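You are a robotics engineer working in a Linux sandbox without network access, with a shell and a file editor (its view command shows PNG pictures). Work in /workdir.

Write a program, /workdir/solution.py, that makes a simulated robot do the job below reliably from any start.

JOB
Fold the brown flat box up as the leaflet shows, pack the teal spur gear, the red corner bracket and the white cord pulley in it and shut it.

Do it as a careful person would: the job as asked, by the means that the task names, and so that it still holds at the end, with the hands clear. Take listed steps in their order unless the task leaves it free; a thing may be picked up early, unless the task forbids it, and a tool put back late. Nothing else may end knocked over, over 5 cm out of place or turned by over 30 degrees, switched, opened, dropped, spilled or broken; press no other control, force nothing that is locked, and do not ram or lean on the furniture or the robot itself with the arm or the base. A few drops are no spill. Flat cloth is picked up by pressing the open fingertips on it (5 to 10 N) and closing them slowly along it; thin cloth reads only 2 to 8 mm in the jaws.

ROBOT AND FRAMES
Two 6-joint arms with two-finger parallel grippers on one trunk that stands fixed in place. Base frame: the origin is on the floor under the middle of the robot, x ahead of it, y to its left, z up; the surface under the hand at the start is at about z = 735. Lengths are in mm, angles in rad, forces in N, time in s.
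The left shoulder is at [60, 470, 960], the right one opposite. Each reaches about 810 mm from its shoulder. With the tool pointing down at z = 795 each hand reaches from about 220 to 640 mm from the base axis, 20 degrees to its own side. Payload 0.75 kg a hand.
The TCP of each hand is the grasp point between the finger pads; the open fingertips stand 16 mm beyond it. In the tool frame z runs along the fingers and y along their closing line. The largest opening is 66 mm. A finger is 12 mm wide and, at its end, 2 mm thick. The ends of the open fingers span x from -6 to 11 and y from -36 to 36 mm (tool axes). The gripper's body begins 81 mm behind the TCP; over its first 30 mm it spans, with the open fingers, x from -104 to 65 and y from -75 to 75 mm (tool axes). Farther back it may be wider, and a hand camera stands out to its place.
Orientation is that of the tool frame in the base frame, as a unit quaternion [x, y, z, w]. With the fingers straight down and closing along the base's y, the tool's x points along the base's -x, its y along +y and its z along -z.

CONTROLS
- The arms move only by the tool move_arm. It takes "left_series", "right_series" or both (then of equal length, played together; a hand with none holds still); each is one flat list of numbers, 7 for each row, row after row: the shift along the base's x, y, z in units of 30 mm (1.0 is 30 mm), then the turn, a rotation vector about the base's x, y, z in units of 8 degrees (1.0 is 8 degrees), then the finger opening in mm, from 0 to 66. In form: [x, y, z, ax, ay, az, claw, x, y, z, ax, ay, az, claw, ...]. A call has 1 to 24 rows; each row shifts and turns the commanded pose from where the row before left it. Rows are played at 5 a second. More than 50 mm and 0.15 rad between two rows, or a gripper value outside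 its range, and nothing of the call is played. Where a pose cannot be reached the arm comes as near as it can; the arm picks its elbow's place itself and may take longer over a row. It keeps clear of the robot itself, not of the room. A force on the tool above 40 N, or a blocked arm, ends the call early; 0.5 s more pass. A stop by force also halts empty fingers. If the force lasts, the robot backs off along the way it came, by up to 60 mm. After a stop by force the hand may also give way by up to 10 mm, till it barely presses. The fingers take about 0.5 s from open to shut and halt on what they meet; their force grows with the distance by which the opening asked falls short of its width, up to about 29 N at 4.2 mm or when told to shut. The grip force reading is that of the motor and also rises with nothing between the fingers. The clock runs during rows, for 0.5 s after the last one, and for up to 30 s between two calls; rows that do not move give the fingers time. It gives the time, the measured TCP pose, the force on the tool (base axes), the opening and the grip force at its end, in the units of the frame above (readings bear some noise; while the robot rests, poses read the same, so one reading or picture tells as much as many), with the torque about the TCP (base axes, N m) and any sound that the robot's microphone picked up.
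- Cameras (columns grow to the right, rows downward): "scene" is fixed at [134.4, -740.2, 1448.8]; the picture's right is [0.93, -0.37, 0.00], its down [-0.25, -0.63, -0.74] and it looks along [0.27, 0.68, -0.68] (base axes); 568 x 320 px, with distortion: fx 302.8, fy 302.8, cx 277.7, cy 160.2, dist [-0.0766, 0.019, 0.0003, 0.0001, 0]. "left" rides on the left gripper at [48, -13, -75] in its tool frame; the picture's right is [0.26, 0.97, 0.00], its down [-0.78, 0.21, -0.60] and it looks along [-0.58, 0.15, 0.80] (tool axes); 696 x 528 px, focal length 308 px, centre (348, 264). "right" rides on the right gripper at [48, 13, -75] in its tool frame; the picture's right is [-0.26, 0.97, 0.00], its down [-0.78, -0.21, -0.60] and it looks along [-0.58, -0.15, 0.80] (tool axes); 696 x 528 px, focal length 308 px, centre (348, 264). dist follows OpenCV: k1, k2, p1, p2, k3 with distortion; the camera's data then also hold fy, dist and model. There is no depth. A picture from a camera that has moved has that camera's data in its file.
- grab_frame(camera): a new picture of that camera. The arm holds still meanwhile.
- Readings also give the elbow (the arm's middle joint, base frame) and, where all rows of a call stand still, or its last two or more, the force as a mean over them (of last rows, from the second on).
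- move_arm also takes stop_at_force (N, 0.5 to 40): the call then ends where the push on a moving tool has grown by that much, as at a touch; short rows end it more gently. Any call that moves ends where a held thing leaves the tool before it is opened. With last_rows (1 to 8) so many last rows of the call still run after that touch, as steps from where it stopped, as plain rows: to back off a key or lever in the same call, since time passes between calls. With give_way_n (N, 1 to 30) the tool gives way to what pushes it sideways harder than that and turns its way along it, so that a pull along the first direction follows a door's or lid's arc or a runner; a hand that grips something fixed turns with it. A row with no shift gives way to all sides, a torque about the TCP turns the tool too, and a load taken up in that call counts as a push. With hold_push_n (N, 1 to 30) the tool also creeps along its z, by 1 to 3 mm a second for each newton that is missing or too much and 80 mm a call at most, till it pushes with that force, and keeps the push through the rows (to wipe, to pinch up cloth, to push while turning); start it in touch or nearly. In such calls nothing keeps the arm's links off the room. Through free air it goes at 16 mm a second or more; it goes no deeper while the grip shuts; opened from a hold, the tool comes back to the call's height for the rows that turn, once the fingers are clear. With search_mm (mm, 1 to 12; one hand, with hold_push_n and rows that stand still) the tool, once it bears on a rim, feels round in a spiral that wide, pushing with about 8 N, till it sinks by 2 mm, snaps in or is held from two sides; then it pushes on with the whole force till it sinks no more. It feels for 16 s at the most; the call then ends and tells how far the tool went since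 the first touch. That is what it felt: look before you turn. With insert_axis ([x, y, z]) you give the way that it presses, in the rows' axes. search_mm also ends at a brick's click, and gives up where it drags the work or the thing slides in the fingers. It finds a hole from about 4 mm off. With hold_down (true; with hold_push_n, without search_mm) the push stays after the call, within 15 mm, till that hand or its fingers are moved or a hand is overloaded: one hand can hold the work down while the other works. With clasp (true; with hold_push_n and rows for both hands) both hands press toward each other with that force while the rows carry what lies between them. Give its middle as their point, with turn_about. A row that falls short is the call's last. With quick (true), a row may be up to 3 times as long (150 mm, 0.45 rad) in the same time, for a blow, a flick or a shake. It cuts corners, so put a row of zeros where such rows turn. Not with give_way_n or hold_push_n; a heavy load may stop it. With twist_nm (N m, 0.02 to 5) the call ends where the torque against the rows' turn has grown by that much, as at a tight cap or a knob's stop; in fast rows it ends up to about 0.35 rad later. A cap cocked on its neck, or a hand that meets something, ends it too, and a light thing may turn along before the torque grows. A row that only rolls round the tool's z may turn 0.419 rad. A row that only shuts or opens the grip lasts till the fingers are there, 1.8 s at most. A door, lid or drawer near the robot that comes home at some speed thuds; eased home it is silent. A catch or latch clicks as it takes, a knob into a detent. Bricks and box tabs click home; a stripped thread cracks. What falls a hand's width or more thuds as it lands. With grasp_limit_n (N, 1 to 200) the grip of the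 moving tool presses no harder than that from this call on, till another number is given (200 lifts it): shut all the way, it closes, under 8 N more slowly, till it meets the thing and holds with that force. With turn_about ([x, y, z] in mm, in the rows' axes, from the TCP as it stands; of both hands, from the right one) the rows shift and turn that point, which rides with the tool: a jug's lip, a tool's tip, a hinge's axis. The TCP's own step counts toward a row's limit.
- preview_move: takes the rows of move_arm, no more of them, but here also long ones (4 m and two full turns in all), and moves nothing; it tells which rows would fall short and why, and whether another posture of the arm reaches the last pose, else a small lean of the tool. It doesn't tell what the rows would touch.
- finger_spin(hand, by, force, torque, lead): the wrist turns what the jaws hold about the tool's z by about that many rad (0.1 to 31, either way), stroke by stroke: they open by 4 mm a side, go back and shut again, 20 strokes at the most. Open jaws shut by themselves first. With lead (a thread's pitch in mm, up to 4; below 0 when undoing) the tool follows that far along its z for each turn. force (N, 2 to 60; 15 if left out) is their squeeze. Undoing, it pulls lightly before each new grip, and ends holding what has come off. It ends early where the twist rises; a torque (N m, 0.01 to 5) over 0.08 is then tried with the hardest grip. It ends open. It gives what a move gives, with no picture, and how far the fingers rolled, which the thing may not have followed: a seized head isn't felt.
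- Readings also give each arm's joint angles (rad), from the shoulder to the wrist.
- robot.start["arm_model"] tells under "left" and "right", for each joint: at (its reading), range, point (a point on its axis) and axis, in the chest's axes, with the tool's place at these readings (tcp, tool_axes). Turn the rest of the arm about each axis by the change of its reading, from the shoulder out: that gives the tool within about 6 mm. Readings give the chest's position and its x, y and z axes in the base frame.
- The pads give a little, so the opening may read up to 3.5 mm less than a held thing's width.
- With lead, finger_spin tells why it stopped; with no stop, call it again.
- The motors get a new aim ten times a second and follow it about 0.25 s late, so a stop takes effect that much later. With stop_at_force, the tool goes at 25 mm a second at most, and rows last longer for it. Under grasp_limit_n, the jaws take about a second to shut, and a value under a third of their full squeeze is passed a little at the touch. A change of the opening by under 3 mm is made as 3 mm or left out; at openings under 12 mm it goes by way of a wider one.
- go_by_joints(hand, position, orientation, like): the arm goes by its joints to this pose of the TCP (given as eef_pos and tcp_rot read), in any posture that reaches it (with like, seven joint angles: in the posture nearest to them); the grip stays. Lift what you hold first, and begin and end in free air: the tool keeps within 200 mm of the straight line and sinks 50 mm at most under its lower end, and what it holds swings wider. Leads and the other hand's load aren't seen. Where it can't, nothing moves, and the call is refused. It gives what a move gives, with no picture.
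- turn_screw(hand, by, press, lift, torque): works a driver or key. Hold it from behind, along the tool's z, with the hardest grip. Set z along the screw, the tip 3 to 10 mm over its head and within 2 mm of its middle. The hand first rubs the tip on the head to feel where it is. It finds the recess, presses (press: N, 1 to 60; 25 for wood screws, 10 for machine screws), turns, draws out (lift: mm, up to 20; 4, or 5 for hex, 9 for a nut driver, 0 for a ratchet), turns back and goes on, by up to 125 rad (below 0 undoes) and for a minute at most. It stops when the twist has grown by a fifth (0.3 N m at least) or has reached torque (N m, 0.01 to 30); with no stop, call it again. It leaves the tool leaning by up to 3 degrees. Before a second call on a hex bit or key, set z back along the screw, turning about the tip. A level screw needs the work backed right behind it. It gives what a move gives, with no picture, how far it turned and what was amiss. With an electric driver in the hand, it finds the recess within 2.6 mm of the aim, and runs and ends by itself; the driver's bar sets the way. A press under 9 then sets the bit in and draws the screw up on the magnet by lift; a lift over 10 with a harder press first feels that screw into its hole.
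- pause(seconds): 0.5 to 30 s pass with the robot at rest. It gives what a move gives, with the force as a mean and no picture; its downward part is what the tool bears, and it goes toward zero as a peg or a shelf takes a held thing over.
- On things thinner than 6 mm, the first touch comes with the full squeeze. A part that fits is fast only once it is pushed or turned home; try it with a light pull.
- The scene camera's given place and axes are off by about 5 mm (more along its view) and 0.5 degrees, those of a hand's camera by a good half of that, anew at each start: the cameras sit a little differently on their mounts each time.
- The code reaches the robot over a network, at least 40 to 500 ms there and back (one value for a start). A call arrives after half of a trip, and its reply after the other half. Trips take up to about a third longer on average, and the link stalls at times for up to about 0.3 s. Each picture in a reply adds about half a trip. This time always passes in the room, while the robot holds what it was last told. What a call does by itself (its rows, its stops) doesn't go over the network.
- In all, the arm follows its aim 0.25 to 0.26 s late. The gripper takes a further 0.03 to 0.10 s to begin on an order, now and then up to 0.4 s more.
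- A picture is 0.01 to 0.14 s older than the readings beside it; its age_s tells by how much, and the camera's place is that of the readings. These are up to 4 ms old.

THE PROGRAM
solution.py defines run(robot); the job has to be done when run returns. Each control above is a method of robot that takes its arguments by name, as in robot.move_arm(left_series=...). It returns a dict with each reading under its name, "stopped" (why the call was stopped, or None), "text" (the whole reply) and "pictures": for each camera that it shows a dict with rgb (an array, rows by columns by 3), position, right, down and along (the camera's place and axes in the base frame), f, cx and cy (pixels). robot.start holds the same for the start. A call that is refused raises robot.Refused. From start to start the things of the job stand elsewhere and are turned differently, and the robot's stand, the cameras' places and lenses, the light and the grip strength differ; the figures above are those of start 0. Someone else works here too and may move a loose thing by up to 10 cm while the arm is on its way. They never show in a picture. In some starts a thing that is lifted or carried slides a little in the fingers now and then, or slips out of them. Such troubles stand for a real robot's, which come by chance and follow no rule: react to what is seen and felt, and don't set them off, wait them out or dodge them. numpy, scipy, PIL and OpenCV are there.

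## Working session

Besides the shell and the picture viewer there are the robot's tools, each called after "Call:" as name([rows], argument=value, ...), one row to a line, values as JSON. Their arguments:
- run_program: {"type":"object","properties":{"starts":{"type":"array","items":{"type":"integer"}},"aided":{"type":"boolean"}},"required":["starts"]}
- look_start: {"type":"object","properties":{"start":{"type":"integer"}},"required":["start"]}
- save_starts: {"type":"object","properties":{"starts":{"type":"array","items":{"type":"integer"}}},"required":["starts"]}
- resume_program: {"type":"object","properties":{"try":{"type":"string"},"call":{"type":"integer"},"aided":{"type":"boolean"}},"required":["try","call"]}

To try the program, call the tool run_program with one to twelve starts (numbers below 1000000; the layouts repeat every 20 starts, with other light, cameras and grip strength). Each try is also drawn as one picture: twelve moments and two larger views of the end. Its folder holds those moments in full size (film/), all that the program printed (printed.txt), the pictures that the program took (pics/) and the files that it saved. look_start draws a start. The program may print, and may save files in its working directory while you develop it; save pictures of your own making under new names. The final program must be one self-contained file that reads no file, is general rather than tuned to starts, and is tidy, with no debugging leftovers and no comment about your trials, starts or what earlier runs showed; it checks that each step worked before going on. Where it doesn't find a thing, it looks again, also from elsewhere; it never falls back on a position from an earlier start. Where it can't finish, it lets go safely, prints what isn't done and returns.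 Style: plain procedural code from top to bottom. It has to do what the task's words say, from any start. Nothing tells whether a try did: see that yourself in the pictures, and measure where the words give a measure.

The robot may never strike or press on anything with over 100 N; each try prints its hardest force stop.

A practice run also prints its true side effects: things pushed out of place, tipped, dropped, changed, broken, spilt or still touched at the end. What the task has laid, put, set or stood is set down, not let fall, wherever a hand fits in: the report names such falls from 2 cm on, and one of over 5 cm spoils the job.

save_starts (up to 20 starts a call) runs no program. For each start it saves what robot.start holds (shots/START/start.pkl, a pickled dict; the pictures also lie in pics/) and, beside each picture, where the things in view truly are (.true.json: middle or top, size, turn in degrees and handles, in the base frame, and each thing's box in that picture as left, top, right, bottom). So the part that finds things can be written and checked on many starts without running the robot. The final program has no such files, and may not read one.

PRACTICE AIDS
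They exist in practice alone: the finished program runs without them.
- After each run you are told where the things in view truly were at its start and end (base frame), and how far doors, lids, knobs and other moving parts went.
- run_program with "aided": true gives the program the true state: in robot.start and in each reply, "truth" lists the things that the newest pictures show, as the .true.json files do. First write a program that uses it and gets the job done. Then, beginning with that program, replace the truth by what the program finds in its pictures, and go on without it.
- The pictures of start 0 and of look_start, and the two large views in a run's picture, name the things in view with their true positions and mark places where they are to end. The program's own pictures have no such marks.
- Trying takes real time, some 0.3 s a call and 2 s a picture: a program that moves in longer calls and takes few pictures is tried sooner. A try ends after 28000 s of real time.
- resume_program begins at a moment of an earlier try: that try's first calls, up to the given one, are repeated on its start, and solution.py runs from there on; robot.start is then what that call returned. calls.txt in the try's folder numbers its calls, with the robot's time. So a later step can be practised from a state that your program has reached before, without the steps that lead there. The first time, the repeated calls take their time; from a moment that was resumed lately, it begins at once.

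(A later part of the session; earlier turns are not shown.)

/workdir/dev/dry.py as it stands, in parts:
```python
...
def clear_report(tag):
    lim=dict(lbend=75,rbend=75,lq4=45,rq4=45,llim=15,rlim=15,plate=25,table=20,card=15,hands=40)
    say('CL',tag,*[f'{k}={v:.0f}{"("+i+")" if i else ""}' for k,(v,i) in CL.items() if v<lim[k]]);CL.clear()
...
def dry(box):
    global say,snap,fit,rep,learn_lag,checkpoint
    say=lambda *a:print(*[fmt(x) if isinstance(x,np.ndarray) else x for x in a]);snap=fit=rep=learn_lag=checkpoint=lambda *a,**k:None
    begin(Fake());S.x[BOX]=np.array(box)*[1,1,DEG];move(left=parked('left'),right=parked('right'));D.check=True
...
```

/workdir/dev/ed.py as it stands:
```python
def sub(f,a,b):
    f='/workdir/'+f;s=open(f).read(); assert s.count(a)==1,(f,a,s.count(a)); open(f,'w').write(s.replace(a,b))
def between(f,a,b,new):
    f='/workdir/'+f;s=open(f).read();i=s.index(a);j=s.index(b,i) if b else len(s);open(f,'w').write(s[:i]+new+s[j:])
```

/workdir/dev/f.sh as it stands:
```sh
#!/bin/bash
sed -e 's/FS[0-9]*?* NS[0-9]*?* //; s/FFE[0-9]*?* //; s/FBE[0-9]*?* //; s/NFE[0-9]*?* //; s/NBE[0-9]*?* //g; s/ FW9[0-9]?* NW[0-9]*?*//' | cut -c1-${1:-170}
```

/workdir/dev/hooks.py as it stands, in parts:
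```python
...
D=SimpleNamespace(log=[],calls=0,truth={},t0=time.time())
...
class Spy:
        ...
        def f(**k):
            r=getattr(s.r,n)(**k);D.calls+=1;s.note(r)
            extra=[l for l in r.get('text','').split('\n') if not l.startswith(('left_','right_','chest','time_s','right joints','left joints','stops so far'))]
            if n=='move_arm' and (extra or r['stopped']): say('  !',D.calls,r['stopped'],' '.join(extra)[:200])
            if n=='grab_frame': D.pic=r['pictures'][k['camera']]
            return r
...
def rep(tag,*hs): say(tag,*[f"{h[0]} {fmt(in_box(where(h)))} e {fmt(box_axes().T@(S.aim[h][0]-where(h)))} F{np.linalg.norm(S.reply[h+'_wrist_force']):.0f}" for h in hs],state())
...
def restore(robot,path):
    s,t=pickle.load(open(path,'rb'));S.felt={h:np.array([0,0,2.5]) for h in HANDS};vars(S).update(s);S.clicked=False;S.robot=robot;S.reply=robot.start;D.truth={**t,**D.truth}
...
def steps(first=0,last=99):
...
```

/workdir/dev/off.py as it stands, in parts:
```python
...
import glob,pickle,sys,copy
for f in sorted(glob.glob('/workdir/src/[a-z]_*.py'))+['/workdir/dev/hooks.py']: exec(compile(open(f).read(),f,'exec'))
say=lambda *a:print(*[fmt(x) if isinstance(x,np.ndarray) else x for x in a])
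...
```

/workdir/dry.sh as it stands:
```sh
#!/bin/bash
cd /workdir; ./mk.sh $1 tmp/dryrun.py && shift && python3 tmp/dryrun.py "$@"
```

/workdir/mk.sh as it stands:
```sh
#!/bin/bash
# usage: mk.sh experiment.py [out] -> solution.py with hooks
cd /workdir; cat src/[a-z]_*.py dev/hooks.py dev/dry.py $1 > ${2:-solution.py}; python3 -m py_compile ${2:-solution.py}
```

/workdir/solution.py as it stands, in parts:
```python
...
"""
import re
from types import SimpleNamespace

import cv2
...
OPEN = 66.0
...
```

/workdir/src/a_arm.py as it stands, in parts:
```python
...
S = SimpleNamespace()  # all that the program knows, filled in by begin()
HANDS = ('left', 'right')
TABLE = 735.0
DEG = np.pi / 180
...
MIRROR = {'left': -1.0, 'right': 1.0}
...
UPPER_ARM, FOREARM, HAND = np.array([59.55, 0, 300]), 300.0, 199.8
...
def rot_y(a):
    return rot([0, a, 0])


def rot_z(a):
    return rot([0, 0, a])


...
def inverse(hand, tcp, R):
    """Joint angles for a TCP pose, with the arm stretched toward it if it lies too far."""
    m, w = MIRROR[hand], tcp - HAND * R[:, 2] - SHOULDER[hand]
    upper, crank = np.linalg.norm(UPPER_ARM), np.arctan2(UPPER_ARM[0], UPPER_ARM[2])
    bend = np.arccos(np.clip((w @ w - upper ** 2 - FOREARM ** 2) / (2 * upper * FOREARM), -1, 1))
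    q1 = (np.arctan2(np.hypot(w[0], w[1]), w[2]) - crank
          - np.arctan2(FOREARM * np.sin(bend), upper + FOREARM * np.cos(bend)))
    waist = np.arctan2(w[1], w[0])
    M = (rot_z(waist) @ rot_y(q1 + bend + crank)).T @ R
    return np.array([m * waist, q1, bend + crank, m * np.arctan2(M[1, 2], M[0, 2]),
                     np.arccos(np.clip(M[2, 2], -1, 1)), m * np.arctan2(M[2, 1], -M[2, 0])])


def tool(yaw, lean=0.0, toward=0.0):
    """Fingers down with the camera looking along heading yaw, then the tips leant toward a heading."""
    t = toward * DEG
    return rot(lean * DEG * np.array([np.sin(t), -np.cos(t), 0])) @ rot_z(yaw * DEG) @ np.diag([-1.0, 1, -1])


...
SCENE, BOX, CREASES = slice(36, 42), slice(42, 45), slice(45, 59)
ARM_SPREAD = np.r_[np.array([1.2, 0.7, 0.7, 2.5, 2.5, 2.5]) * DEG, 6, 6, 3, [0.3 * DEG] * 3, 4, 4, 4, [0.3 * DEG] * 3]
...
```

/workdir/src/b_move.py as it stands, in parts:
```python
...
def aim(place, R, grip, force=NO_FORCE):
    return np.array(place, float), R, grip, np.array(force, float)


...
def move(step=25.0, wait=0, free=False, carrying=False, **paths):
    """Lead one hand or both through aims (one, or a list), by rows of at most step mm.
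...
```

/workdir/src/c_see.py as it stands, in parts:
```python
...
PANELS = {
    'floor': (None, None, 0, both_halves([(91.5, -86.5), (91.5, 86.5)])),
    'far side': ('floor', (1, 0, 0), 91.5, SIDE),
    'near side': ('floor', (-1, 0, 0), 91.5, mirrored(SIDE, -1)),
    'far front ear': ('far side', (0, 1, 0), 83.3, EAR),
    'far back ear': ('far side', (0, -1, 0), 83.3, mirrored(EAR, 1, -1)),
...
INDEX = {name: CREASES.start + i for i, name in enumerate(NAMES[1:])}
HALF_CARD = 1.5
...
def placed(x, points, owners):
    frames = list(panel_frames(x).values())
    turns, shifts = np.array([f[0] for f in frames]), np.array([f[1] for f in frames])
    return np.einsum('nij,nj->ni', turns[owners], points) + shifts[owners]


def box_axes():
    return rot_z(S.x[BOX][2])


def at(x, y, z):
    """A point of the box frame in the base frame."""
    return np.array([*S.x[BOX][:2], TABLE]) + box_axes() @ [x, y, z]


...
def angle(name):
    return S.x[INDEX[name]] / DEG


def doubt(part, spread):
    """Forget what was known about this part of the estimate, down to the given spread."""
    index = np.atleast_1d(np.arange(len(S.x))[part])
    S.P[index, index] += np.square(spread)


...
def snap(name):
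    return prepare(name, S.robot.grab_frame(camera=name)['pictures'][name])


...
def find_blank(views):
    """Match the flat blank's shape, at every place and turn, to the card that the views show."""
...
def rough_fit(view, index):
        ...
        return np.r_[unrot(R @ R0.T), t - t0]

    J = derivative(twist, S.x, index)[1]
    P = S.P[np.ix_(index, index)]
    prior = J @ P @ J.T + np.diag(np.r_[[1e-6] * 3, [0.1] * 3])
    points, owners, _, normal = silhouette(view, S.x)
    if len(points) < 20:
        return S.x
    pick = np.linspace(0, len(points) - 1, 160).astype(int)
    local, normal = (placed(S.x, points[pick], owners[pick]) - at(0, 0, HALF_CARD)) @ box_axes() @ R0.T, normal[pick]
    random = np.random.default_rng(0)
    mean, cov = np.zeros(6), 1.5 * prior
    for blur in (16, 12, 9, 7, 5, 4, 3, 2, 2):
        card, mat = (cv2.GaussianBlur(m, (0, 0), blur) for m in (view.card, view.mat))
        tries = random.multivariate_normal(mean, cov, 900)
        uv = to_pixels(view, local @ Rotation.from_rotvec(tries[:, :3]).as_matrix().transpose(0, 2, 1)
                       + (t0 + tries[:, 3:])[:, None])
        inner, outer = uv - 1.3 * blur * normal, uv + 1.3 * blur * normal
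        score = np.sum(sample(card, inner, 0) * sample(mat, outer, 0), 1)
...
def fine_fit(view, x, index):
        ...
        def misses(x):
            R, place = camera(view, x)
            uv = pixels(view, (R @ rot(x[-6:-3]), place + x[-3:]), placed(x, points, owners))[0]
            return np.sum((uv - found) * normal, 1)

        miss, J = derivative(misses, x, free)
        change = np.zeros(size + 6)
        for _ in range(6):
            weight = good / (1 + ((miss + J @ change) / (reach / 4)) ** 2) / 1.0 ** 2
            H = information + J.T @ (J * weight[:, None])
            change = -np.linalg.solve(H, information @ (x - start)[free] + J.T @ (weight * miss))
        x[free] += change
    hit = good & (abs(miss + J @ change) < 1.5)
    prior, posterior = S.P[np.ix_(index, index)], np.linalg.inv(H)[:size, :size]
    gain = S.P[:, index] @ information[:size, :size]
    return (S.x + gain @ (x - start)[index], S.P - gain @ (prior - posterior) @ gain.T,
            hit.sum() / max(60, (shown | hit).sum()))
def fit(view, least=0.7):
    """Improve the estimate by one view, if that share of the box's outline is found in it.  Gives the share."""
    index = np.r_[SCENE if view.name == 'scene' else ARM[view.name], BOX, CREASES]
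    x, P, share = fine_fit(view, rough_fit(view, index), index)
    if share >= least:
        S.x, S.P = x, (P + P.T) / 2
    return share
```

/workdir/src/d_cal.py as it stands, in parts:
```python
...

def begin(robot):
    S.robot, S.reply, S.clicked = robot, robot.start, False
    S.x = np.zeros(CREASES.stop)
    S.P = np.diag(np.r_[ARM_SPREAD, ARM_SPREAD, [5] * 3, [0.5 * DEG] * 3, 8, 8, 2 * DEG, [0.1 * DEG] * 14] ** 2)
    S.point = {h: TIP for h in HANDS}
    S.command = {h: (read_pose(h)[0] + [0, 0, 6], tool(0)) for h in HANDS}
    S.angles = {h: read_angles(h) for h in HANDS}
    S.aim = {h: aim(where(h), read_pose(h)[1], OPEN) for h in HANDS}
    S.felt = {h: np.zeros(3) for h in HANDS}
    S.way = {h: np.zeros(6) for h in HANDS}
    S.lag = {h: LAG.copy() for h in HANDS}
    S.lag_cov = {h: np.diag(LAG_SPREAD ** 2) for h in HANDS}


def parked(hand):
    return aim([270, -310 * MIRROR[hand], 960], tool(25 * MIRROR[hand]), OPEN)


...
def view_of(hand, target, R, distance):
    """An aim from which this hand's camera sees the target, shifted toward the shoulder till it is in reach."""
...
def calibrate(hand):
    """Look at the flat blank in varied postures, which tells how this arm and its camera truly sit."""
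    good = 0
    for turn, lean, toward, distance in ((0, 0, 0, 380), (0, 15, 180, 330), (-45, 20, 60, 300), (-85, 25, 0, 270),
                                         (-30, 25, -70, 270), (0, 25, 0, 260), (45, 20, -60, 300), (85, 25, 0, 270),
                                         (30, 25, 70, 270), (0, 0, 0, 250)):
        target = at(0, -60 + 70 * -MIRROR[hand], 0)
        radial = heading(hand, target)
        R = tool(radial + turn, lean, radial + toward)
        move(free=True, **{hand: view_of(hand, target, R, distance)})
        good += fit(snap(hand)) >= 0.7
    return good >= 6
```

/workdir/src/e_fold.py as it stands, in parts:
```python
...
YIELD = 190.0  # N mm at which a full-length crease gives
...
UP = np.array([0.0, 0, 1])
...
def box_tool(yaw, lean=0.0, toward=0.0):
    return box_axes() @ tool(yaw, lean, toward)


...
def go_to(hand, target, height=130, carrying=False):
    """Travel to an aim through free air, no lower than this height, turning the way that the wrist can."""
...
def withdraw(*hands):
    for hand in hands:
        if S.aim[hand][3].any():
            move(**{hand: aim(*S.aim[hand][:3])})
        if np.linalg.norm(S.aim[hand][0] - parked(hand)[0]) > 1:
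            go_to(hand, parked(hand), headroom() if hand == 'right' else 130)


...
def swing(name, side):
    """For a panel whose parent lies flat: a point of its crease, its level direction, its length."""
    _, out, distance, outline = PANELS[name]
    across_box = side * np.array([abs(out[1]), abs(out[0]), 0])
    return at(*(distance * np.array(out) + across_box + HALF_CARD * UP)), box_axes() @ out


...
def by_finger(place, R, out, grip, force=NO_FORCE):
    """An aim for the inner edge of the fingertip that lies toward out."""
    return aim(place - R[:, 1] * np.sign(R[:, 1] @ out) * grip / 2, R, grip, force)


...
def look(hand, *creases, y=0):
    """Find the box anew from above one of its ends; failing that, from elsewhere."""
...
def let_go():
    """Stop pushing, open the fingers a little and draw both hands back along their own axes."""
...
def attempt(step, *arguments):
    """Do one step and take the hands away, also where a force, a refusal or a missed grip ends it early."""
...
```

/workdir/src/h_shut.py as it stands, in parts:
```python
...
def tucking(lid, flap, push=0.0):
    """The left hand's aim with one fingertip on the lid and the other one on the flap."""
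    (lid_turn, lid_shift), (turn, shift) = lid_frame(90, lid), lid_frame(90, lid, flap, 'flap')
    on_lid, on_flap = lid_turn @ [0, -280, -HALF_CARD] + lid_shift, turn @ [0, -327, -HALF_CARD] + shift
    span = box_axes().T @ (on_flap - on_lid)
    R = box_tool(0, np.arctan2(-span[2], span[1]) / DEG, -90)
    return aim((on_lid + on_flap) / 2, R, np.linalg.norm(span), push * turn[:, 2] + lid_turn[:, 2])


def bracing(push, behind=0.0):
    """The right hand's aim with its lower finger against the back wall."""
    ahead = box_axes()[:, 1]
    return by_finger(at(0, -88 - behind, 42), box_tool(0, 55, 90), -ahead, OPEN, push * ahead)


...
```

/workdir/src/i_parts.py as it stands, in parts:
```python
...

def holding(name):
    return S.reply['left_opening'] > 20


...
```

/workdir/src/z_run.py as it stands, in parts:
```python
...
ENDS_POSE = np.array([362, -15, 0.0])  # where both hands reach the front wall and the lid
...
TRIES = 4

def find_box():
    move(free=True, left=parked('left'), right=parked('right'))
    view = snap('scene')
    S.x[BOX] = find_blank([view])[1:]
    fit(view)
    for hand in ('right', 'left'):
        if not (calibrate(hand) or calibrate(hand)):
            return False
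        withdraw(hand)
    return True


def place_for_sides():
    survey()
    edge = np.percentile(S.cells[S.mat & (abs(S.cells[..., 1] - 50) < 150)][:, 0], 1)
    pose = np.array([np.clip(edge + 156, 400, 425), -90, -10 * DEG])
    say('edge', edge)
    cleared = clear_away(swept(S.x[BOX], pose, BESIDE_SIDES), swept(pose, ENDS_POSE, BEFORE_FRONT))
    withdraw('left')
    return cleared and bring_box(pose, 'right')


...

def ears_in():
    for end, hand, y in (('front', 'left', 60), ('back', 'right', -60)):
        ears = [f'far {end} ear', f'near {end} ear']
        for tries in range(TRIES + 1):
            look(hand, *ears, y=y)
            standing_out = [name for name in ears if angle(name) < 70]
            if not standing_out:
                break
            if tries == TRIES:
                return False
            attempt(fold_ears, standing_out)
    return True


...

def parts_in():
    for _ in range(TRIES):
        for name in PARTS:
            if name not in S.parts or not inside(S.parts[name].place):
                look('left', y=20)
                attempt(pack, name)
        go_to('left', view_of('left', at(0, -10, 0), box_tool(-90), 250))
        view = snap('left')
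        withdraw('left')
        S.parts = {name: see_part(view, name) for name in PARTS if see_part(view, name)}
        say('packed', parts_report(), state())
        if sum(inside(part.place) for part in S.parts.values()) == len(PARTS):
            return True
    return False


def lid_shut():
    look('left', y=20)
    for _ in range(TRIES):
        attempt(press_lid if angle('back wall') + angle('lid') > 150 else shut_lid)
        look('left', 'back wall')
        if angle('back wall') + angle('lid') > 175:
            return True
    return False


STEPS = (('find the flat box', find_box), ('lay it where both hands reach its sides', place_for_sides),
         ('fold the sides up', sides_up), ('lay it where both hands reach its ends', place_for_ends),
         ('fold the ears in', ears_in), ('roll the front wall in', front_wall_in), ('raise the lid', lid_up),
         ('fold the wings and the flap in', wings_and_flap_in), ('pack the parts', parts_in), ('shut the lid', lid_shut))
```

```bash
cd /workdir && for k in 3 4 5 6 7 8 9; do grep -h "RESULT $k True" runs/05[12]_start*/dbg.txt | sed 's/.*E\[\([^ ]*\) .*/\1/' | python3 -c "
import sys,numpy as np
a=np.array([[float(v) for v in l.split(',')] for l in sys.stdin]);print($k,len(a),a.min(0),a.max(0))"; done; grep -h "^look" runs/052_start*/dbg.txt | awk '{print $2,int($4/5)*5}' | sort | uniq -c | tr '\n' ';'; cat dev/d10.py
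```

```text
3 20 [362.9 -18.4  -0.8] [367.2 -14.2   0.7]
4 20 [363.7 -19.9  -1. ] [368.2 -13.3   0.7]
5 19 [365.4 -27.9  -2.7] [372.9  -7.8   0.4]
6 19 [365.8 -31.1  -2.3] [374.   -9.2   0.8]
7 19 [365.7 -34.2  -2.7] [375.4  -6.4   2.1]
8 19 [365.  -34.8  -2.6] [378.8  -7.7   2.4]
9 18 [362.6 -19.5  -2.9] [376.4  95.8   3. ]
      1 left 35;      1 left 55;      4 left 60;      6 left 65;     29 left 70;     16 left 75;      9 left 80;     20 left 85;     46 left 90;      3 left 95;      7 right 100;      1 right 65;     10 right 75;     19 right 80;     34 right 85;     40 right 90;     23 right 95;import sys
dry((400,-90,-10))
locate=lambda *a:True
S.last=0
def tr(f,*a): attempt(f,*a);clear_report('after '+f.__name__)
S.x[BOX][0]=float(sys.argv[1]) if len(sys.argv)>1 else 400
look('right');tr(fold_side,'far side');look('right');tr(fold_side,'near side');look('left');tr(drag,ENDS_POSE)
look('left',y=60);tr(fold_ears,['far front ear','near front ear']);look('right',y=-60);tr(fold_ears,['far back ear','near back ear'])
tr(roll_front_wall);look('left',y=40);look('right',y=-150);tr(raise_lid);look('right',y=-130);tr(fold_wing,'far wing');tr(fold_wing,'near wing');tr(fold_flap);look('right',y=-130);look('left',y=20);clear_report('looks')
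for n in PARTS:
    S.parts={n:SimpleNamespace(place=None)};set_down(n, at(*PARTS[n][3], 3), box_tool(-90, 14, -90), 75);clear_report(n)
withdraw('left');tr(shut_lid);print(S.reply['time_s'])
```

```bash
cd /workdir && python3 - <<'E'
exec(open('dev/ed.py').read())
sub('src/d_cal.py','''def begin(robot):
    S.robot, S.reply, S.clicked = robot, robot.start, False
    S.x = np.zeros(CREASES.stop)
    S.P = np.diag(np.r_[ARM_SPREAD, ARM_SPREAD, [5] * 3, [0.5 * DEG] * 3, 8, 8, 2 * DEG, [0.1 * DEG] * 14] ** 2)
''','''def reset_estimate():
    S.x = np.zeros(CREASES.stop)
    S.P = np.diag(np.r_[ARM_SPREAD, ARM_SPREAD, [5] * 3, [0.5 * DEG] * 3, 8, 8, 2 * DEG, [0.1 * DEG] * 14] ** 2)


def begin(robot):
    S.robot, S.reply, S.clicked = robot, robot.start, False
    reset_estimate()
''')
sub('src/i_parts.py','''def holding(name):
    return S.reply['left_opening'] > 20
''','''def holding():
    return S.reply['left_opening'] > 10
''')
s=open('src/i_parts.py').read().replace('holding(name)','holding()');open('src/i_parts.py','w').write(s)
between('src/z_run.py','def find_box():','def place_for_sides','''def find_box():
    """Find the flat blank and calibrate both arms on it.  Failing that, begin anew with the hands' cameras too."""
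    for tries in range(TRIES):
        reset_estimate()
        move(free=True, left=parked('left'), right=parked('right'))
        views = [snap('scene')]
        for hand in HANDS[::-1][:tries]:
            go_to(hand, view_of(hand, np.array([420, -100, TABLE]), tool(45 * MIRROR[hand]), 400))
            views.append(snap(hand))
            withdraw(hand)
        S.x[BOX] = find_blank(views)[1:]
        if fit(views[0]) < 0.7:
            doubt(BOX, [20, 20, 4 * DEG])
        if calibrate('right') and calibrate('left'):
            return True
    return False


''')
sub('src/d_cal.py','''        good += fit(snap(hand)) >= 0.7
    return good >= 6
''','''        fits.append(fit(snap(hand)) >= 0.7)
    withdraw(hand)
    return sum(fits) >= 6 and any(fits[-2:])
''')
sub('src/d_cal.py','    good = 0\n','    fits = []\n')
between('src/z_run.py','def ears_in():','def parts_in','''def put_back():
    """Take the half-folded box by a side and slide it back to its place."""
    x = -91.5 if at(-91.5, 0, 0)[0] > 245 else 91.5
    go_to('left', aim(at(x, 45, 80), box_tool(-90, 20, -90), 44))
    move(step=12, left=aim(at(x, 25, 30), box_tool(-90, 20, -90), 44))
    move(wait=2, left=aim(*S.aim['left'][:2], 0))
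    if 0.6 < S.reply['left_opening'] < 6:
        S.x[BOX] = ENDS_POSE
        doubt(BOX, [10, 10, 5 * DEG])
        move(step=8, left=aim(at(x, 25, 30), box_tool(-90, 20, -90), 0))
    rep(('put back', S.reply['left_opening']), 'left')
    move(wait=2, left=aim(*S.aim['left'][:2], 30))
    move(step=12, left=aim(at(x, 45, 80), box_tool(-90, 20, -90), 30))
    clear_report('put back')


def inspect(hand, *creases, y=0):
    """Look at these creases, and put the open box back if it has strayed from where both hands reach its ends."""
    look(hand, *creases, y=y)
    dx, dy, turn = S.x[BOX] - ENDS_POSE
    if not (-10 < dx < 32 and abs(dy) < 35 and abs(turn) < 12 * DEG) and angle('back wall') + angle('lid') < 120:
        attempt(put_back)
        look(hand, y=y)


def ears_in():
    for end, hand, y in (('front', 'left', 60), ('back', 'right', -60)):
        ears = [f'far {end} ear', f'near {end} ear']
        for tries in range(TRIES + 1):
            inspect(hand, *ears, y=y)
            standing_out = [name for name in ears if angle(name) < 70]
            if not standing_out:
                break
            if tries == TRIES:
                return False
            attempt(fold_ears, standing_out)
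    return True


def front_wall_in():
    inspect('left', y=60)
    for _ in range(TRIES):
        if angle('front wall') < 80 or angle('wall top') < 72:
            attempt(roll_front_wall)
            inspect('left', 'front wall', y=40)
    return angle('front wall') >= 80 and angle('wall top') >= 72


def lid_up():
    inspect('right', y=-150)
    for _ in range(TRIES):
        if angle('back wall') < 25:
            attempt(raise_lid)
            inspect('right', 'back wall', y=-130)
    return angle('back wall') >= 25


def wings_and_flap_in():
    for name, least in (('far wing', 85), ('near wing', 85), ('flap', 40)):
        for _ in range(TRIES):
            if angle(name) < least:
                attempt(*((fold_flap,) if name == 'flap' else (fold_wing, name)))
                inspect('right', name, y=-130)
        if angle(name) < least:
            return False
    return True


''')
sub('src/z_run.py',"""                look('left', y=20)
                attempt(pack, name)""","""                inspect('left', y=20)
                attempt(pack, name)""")
between('src/z_run.py','def lid_shut():','STEPS =','''def lid_shut():
    inspect('left', y=20)
    for _ in range(TRIES):
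        attempt(press_lid if angle('back wall') + angle('lid') > 150 else shut_lid)
        inspect('left', 'back wall')
        if angle('back wall') + angle('lid') > 175:
            return True
    return False


''')
open('dev/final_run.py','w').write('''

def carry_out(step):
    """Do a step of the job; if trouble cuts it short, take the hands away and go on from where it got to."""
    for _ in range(2):
        try:
            return step()
        except (LookupError, RuntimeError, S.robot.Refused) as trouble:
            print('Trouble:', trouble)
            with suppress(RuntimeError, S.robot.Refused):
                let_go()
                withdraw('right', 'left')
    return False


def run(robot):
    begin(robot)
    for done, (_, step) in enumerate(STEPS):
        if not carry_out(step):
            print('Not done:', '; '.join(task for task, _ in STEPS[done:]))
            return
    print('The box is folded, packed and shut.')
''')
open('dev/d14.py','w').write('''
for box in ((362,-15,0),(440,-80,10),(300,-60,-10),(290,40,5),(430,60,0),(362,-110,0),(369,84,-3),(340,-15,0)):
    dry(box)
    for n,a in {'far side':89,'near side':89,'far front ear':89,'far back ear':87,'near front ear':89,'near back ear':87,'front wall':90,'wall top':90,'inner wall':90,'back wall':39,'lid':15,'far wing':97,'near wing':97,'flap':56}.items(): S.x[INDEX[n]]=a*DEG
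    print(box,end=' ');put_back()
''')
E
./dry.sh dev/d14.py; ./dry.sh dev/d10.py | grep -v '^look' | tail -8
```

```text
(362, -15, 0) CL put back
(440, -80, 10) CL put back
(300, -60, -10) CL put back lbend=69
(290, 40, 5) CL put back
(430, 60, 0) CL put back
(362, -110, 0) CL put back
(369, 84, -3) CL put back lq4=44
(340, -15, 0) CL put back plate=12(lf3-1)
CL after fold_flap card=15(lrail/WT)
CL looks
CL red corner bracket lbend=71
CL teal spur gear lbend=71
CL white cord pulley
CL shut card=-27(rmotor/L)
CL after shut_lid
801.0000000000006
```

```bash
cd /workdir
cat > dev/x16.py <<'E'
def main(robot):
    global ENDS_POSE
    restore(robot,'/workdir/runs/052_start4/cp_s8.pkl');D.verbose=False
    look('left', y=20);E0=ENDS_POSE.copy()
    for g in ((430,-70,10),(320,45,-8)):
        ENDS_POSE=np.array(g)*[1,1,DEG];attempt(put_back);ENDS_POSE=E0;S.x[BOX]=E0;S.P[BOX]=0;S.P[:,BOX]=0;doubt(BOX,[3,3,DEG])
        inspect('left',y=20)
    steps(9)
E
./mk.sh dev/x16.py
```

```text
(no output)
```

Call:
resume_program(try="052_start4", call=467, aided=true)

```text
start 4: the program ran to its end; ended at 1324 s after 70 calls; force stops 0; side effects: none; picture: runs/058_start4/film.png
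truly, at the start (base frame, mm): brown flat box middle [474.0, -172.0, 736.0], turned 160.0 degrees; teal spur gear middle [355.0, 204.0, 743.0], turned 53.0 degrees; brown flat box inside top [473.0, -174.0, 738.0], turned 160.0 degrees; red corner bracket middle [306.0, 21.0, 743.0], turned 19.0 degrees; white cord pulley middle [537.0, 82.0, 743.0], turned 159.0 degrees; brown flat box back wall middle [434.0, -279.0, 736.0], turned to -0.0 degrees (shut 90.0, open 0.0); brown flat box right back ear middle [324.0, -237.0, 736.0], turned to 0.0 degrees (shut 90.0, open 0.0); brown flat box right side middle [363.0, -131.0, 736.0], turned to 0.0 degrees (shut 90.0, open 0.0); brown flat box lid middle [397.0, -380.0, 736.0], turned to 0.0 degrees (shut 90.0, open 0.0); brown flat box left back ear middle [545.0, -319.0, 736.0], turned to 0.0 degrees (shut 90.0, open 0.0); brown flat box right lid wing middle [295.0, -345.0, 736.0], turned to 0.0 degrees (shut 90.0, open 0.0); brown flat box left side middle [585.0, -214.0, 736.0], turned to 0.0 degrees (shut 90.0, open 0.0); brown flat box left lid wing middle [496.0, -421.0, 736.0], turned to 0.0 degrees (shut 90.0, open 0.0); brown flat box front wall middle [514.0, -66.0, 736.0], turned to -0.0 degrees (shut 90.0, open 0.0); brown flat box right front ear middle [403.0, -26.0, 736.0], turned to -0.0 degrees (shut 90.0, open 0.0); brown flat box wall top middle [524.0, -38.0, 736.0], turned to -0.0 degrees (shut 90.0, open 0.0)
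truly, at the end (base frame, mm): brown flat box wall top middle [363.0, 79.0, 789.0], turned to 91.2 degrees (shut 90.0, open 0.0); brown flat box right back ear middle [296.0, -86.0, 763.0], turned to 89.5 degrees (shut 90.0, open 0.0); brown flat box back wall middle [358.0, -92.0, 763.0], turned to 87.7 degrees (shut 90.0, open 0.0); brown flat box front wall middle [363.0, 82.0, 763.0], turned to 89.5 degrees (shut 90.0, open 0.0); brown flat box inner wall middle [363.0, 75.0, 763.0], turned to 88.0 degrees (shut 90.0, open 0.0); brown flat box lid flap middle [363.0, 71.0, 766.0], turned to 87.0 degrees (shut 90.0, open 0.0); brown flat box lid middle [360.0, -12.0, 789.0], turned to 92.7 degrees (shut 90.0, open 0.0); brown flat box right lid wing middle [276.0, -6.0, 768.0], turned to 96.9 degrees (shut 90.0, open 0.0); brown flat box right side middle [269.0, -2.0, 763.0], turned to 89.5 degrees (shut 90.0, open 0.0); brown flat box left lid wing middle [445.0, -11.0, 768.0], turned to 97.6 degrees (shut 90.0, open 0.0); brown flat box left side middle [452.0, -7.0, 763.0], turned to 89.4 degrees (shut 90.0, open 0.0)
truly, parts that move: brown flat box back wall turns from 90 (shut) to 0 (open) degrees: -0 at the start, -0 to 90.5 on the way, 87.7 at the end; brown flat box right back ear turns from 90 (shut) to 0 (open) degrees: 0 at the start, 0 to 90 on the way, 89.5 at the end; brown flat box right side turns from 90 (shut) to 0 (open) degrees: 0 at the start, 0 to 89.6 on the way, 89.5 at the end; brown flat box lid turns from 90 (shut) to 0 (open) degrees: 0 at the start, 0 to 92.7 on the way, 92.7 at the end; brown flat box left back ear turns from 90 (shut) to 0 (open) degrees: 0 at the start, 0 to 90 on the way, 89.5 at the end; brown flat box right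 lid wing turns from 90 (shut) to 0 (open) degrees: 0 at the start, 0 to 97.4 on the way, 96.9 at the end; brown flat box left side turns from 90 (shut) to 0 (open) degrees: 0 at the start, 0 to 89.4 on the way, 89.4 at the end; brown flat box left lid wing turns from 90 (shut) to 0 (open) degrees: 0 at the start, 0 to 98.1 on the way, 97.6 at the end
```

```bash
cd /workdir && dev/f.sh 190 < runs/058_start4/dbg.txt | grep -v '^CL'
```

```text
look left True 79 E[369.4,-20.9,-0.6 FW90 WT90 IW90 BW38 L17 FL58] T[369,-25,-1 FS89 NS89 FFE90? FBE87 NFE90? FW90 WT91 IW88 BW39? L15 FW98 NW97 FL56]
('put back', 1.9) l -90.1,23.6,31.8 e -1.4,1.4,-1.8 F14 T[430,-71,10 FW90 WT91 IW88 BW39 L15 FL56]
look left True 68 E[429.3,-63.2,9.7 FW90 WT90 IW90 BW38 L17 FL58] T[431,-72,10 FS89 NS90 FFE90? FBE87? NFE90? FW90 WT91 IW88 BW39 L15 FW98 NW97 FL56]
('put back', 1.9) l -90.9,24.1,32.6 e -0.6,0.9,-2.6 F11 T[365,-20,0 FW90 WT91 IW88 BW39 L15 FL56]
look left True 77 E[361.9,-14.1,0.6 FW90 WT90 IW90 BW38 L17 FL58] T[364,-21,0 FS89 NS90 FFE90? FBE87 NFE90? FW90 WT91 IW88 BW38? L15 FW98 NW97 FL56]
('put back', 1.9) l -92.1,24.9,31.6 e 0.6,0.1,-1.6 F10 T[323,43,-9 FW90 WT91 IW88 BW38 L15 FL56]
look left True 65 E[321.5,49.4,-7.9 FW90 WT90 IW90 BW38 L16 FL58] T[323,43,-9 FS89 NS90 FFE90? FBE87 NFE90? FW90 WT91 IW88 BW38? L15 FW98 NW97 FL56]
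('put back', 1.9) l 90.6,25.3,30.3 e 0.9,-0.3,-0.3 F17 T[361,-19,-1 FW90 WT91 IW88 BW38 L15 FL56]
look left True 74 E[360.7,-12.4,-0.5 FW90 WT90 IW90 BW38 L16 FL58] T[361,-19,-1 FS89 NS90 FFE90? FBE87 NFE90? FW90 WT91 IW88 BW38? L15 FW98 NW97 FL56]
#### STEP 9 shut the lid t 1252.1 real 99
look left True 72 E[360.5,-12.5,-0.6 FW90 WT90 IW90 BW38 L16 FL58] T[361,-19,-1 FS89 NS90 FFE90? FBE87 NFE90? FW90 WT91 IW88 BW38? L15 FW98 NW97 FL56]
behind r -0.2,-299.6,75.7 e 0.2,0.5,0.6 F8 l -0.3,69.5,55.1 e 0.3,1.5,2.7 F23 T[361,-19,-1 FW90 WT91 IW88 BW38? L15 FL56]
upright r -1.5,-84.1,70.4 e 1.5,-0.2,3.0 F9 l -0.2,69.3,55.1 e 0.2,1.7,2.7 F23 T[361,-19,-1 FW90 WT91 IW88 BW90 L28 FL56?]
tipped r 0.4,-68.8,50.5 e -0.4,5.3,5.0 F13 l -0.1,69.3,55.0 e 0.1,1.7,2.8 F25 T[361,-19,-1 FW90 WT91 IW88 BW90 L61 FL56]
eased r -0.4,-70.0,47.7 e 0.8,1.2,2.8 F8 l -0.2,69.2,55.1 e 0.2,1.8,2.7 F24 T[361,-19,-1 FW90 WT91 IW88 BW90 L64 FL56]
off r -1.3,-70.4,46.9 e 1.7,1.6,3.7 F7 l -2.5,144.9,70.4 e 2.5,1.1,1.4 F7 T[361,-19,-1 FW90 WT91 IW88 BW90 L64 FL56]
above r -1.5,-71.1,45.9 e 1.9,2.3,4.7 F6 l -1.8,53.3,150.1 e 1.8,2.2,1.6 F3 T[361,-19,-1 FW90? WT91 IW88 BW90 L65 FL56]
taken r -2.3,-72.2,43.8 e 2.7,3.4,6.7 F5 l 0.1,65.3,103.8 e -0.1,-0.4,-0.1 F15 T[361,-19,-1 FW90 WT91 IW88 BW90 L68 FL56]
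braced r 0.2,-69.1,67.9 e -0.2,0.0,1.1 F9 l -0.1,65.7,103.6 e 0.1,-0.7,0.0 F12 T[361,-19,-1 FW90 WT91 IW88 BW90 L68 FL56]
('flap', 81, 38.8) r -0.1,-67.5,68.1 e 0.1,-1.5,1.0 F7 l -1.2,61.7,97.4 e 1.2,-0.2,2.7 F10 T[361,-17,-1 FW90 WT91 IW88 BW90 L70 FL82]
('flap', 97, 33.8) r -0.2,-67.2,67.8 e 0.2,-1.9,1.3 F10 l -2.0,56.5,97.5 e 2.0,2.0,1.2 F9 T[360,-16,-1 FW90 WT91 IW88 BW89 L70 FL104]
('flap', 106, 31.3) r -0.1,-67.2,67.7 e 0.1,-1.9,1.4 F9 l -2.0,53.9,98.0 e 2.0,2.7,0.3 F9 T[360,-16,-1 FW90 WT91 IW88 BW89 L71 FL115]
in r -1.5,-66.0,67.7 e 1.5,-3.1,1.3 F9 l -1.4,59.4,67.6 e 1.4,3.2,-0.1 F5 T[360,-14,-2 FW90 WT91 IW88 BW87 L85 FL118]
freed r -3.5,-64.7,68.2 e 3.5,-4.4,0.8 F6 l -2.3,82.1,65.8 e 2.3,0.5,1.2 F9 T[360,-6,-2 FW90 WT91 IW88 BW87 L84 FL92]
('pressed', 1) r -3.3,-64.4,68.4 e 3.3,-4.6,0.7 F5 l 0.6,84.7,47.1 e -0.6,1.2,0.4 F11 T[360,-5,-2 FW90 WT91 IW88 BW88 L92 FL87]
('pressed', 3) r -3.4,-64.3,68.4 e 3.4,-4.7,0.7 F5 l 0.4,84.3,46.3 e -0.4,1.5,1.2 F6 T[360,-5,-2 FW90 WT91 IW88 BW88 L93 FL87]
look left True 71 E[355.7,1.9,-1.1 FW90 WT90 IW90 BW87 L97 FL69] T[360,-5,-2 FS89 NS90 FFE90? FBE90? NFE90? FW90 WT91 IW88 BW88 L93 FW98 NW97 FL87]
#### RESULT 9 True E[355.7,1.9,-1.1 FW90 WT90 IW90 BW87 L97 FL69] T[360,-5,-2 FS89 NS90 FFE90? FBE90? NFE90? FW90 WT91 IW88 BW88 L93 FW98 NW97 FL87]
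== checkpoint s9 call 70
real 230 calls 70
```

```bash
cd /workdir && cat > dev/build_final.py <<'E'
import glob,re,ast,sys
s=''.join(open(f).read() for f in sorted(glob.glob('/workdir/src/[a-z]_*.py')))+open('/workdir/dev/final_run.py').read()
s=re.sub(r"say\('TROUBLE'.*","print('Trouble:', trouble)",s)
s=''.join(l for l in s.splitlines(True) if not re.match(r'\s*(rep\(|say\(|clear_report\(|S\.last )',l))
s=s.replace('import re\n','import re\nfrom contextlib import suppress\n')
out=sys.argv[1] if len(sys.argv)>1 else '/workdir/solution.py'
open(out,'w').write(s)
tree=ast.parse(s)
# names that are defined but never used, or used but never defined
import builtins
top={n.name for n in tree.body if isinstance(n,ast.FunctionDef)}|{t.id for n in tree.body if isinstance(n,ast.Assign) for x in n.targets for t in ast.walk(x) if isinstance(t,ast.Name)}|{(a.asname or a.name) for n in tree.body if isinstance(n,(ast.Import,ast.ImportFrom)) for a in n.names}
used={n.id for n in ast.walk(tree) if isinstance(n,ast.Name) and isinstance(n.ctx,ast.Load)}
print('unused top',top-used-{'run'})
for f in tree.body:
    if isinstance(f,ast.FunctionDef):
        st={n.id for n in ast.walk(f) if isinstance(n,ast.Name) and isinstance(n.ctx,ast.Store)}|{a.arg for a in ast.walk(f) if isinstance(a,ast.arg)}|{n.name for n in ast.walk(f) if isinstance(n,(ast.FunctionDef,ast.ExceptHandler)) and n is not f and n.name}
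        ld={n.id for n in ast.walk(f) if isinstance(n,ast.Name) and isinstance(n.ctx,ast.Load)}
        if st-ld-{'_'}: print(f.name,'unused',st-ld-{'_'})
        if ld-st-top-set(dir(builtins)): print(f.name,'UNDEFINED',ld-st-top-set(dir(builtins)))
        if st&top: print(f.name,'shadows',st&top)
print(len(s.splitlines()),'lines; long:',[i+1 for i,l in enumerate(s.splitlines()) if len(l)>120])
E
python3 dev/build_final.py; grep -n 'truth\|open(\|pickle' solution.py
```

```text
unused top set()
inverse shadows {'bend'}
rough_fit shadows {'pick'}
swing unused {'outline'}
tucking shadows {'on_flap'}
1586 lines; long: [648, 974, 983, 1170, 1564]
```

```bash
cd /workdir && python3 - <<'E'
exec(open('dev/ed.py').read())
between('src/a_arm.py',"    bend = np.arccos(","def tool(","""    flex = np.arccos(np.clip((w @ w - upper ** 2 - FOREARM ** 2) / (2 * upper * FOREARM), -1, 1))
    q1 = (np.arctan2(np.hypot(w[0], w[1]), w[2]) - crank
          - np.arctan2(FOREARM * np.sin(flex), upper + FOREARM * np.cos(flex)))
    waist = np.arctan2(w[1], w[0])
    M = (rot_z(waist) @ rot_y(q1 + flex + crank)).T @ R
    return np.array([m * waist, q1, flex + crank, m * np.arctan2(M[1, 2], M[0, 2]),
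                     np.arccos(np.clip(M[2, 2], -1, 1)), m * np.arctan2(M[2, 1], -M[2, 0])])


""")
between('src/c_see.py',"    pick = np.linspace(","    random =","""    few = np.linspace(0, len(points) - 1, 160).astype(int)
    local, normal = (placed(S.x, points[few], owners[few]) - at(0, 0, HALF_CARD)) @ box_axes() @ R0.T, normal[few]
""")
sub('src/c_see.py'," ** 2) / 1.0 ** 2"," ** 2)")
sub('src/e_fold.py',"    _, out, distance, outline = PANELS[name]","    _, out, distance, _ = PANELS[name]")
between('src/h_shut.py',"    on_lid, on_flap = lid_turn","def bracing","""    upper, lower = lid_turn @ [0, -280, -HALF_CARD] + lid_shift, turn @ [0, -327, -HALF_CARD] + shift
    span = box_axes().T @ (lower - upper)
    R = box_tool(0, np.arctan2(-span[2], span[1]) / DEG, -90)
    return aim((upper + lower) / 2, R, np.linalg.norm(span), push * turn[:, 2] + lid_turn[:, 2])


""")
E
python3 dev/build_final.py; awk 'length>120{print NR": "$0}' solution.py
```

```text
unused top set()
1586 lines; long: [648, 974, 983, 1170, 1564]
648:     return move(free=True, carrying=carrying, **{hand: [aim(first, R, grip), half_way, aim(last, *target[1:3]), target]})
974:         force = across * YIELD / 38 - out * np.interp(roll, (70, 155), (0, 8)) - UP * np.interp(roll, (100, 155), (0, 4))
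983:     return by_finger(turn @ [45, 124, -HALF_CARD] + shift, box_tool(0, 40, -90), box_axes()[:, 1], OPEN, push * turn[:, 2])
1170:     move(step=4, left=[by_finger(tip, box_tool(0, 20, -90), -ahead, g, -2 * UP) for g in (36, OPEN)], right=[bracing(3)] * 2)
1564:          ('fold the wings and the flap in', wings_and_flap_in), ('pack the parts', parts_in), ('shut the lid', lid_shut))
```

```bash
cd /workdir && python3 - <<'E'
exec(open('dev/ed.py').read())
sub('src/e_fold.py',"    return move(free=True, carrying=carrying, **{hand: [aim(first, R, grip), half_way, aim(last, *target[1:3]), target]})",
"    path = [aim(first, R, grip), half_way, aim(last, *target[1:3]), target]\n    return move(free=True, carrying=carrying, **{hand: path})")
sub('src/f_steps.py',"        force = across * YIELD / 38 - out * np.interp(roll, (70, 155), (0, 8)) - UP * np.interp(roll, (100, 155), (0, 4))",
"        force = (across * YIELD / 38 - out * np.interp(roll, (70, 155), (0, 8))\n                 - UP * np.interp(roll, (100, 155), (0, 4)))")
sub('src/f_steps.py',"    return by_finger(turn @ [45, 124, -HALF_CARD] + shift, box_tool(0, 40, -90), box_axes()[:, 1], OPEN, push * turn[:, 2])",
"    place = turn @ [45, 124, -HALF_CARD] + shift\n    return by_finger(place, box_tool(0, 40, -90), box_axes()[:, 1], OPEN, push * turn[:, 2])")
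sub('src/h_shut.py',"for g in (36, OPEN)], right=[bracing(3)] * 2)","for g in (36, OPEN)],\n         right=[bracing(3)] * 2)")
between('src/z_run.py','STEPS =',None,'''STEPS = (
    ('find the flat box', find_box),
    ('lay it where both hands reach its sides', place_for_sides),
    ('fold the sides up', sides_up),
    ('lay it where both hands reach its ends', place_for_ends),
    ('fold the ears in', ears_in),
    ('fold the front wall up and roll the inner wall in', front_wall_in),
    ('fold the back wall up', lid_up),
    ('fold the wings and the flap in', wings_and_flap_in),
    ('pack the parts', parts_in),
    ('shut the lid', lid_shut),
)
''')
E
./dry.sh dev/d10.py | tail -1; python3 dev/build_final.py; cp solution.py tmp/final_v1.py
```

```text
801.0000000000006
unused top set()
1598 lines; long: []
```

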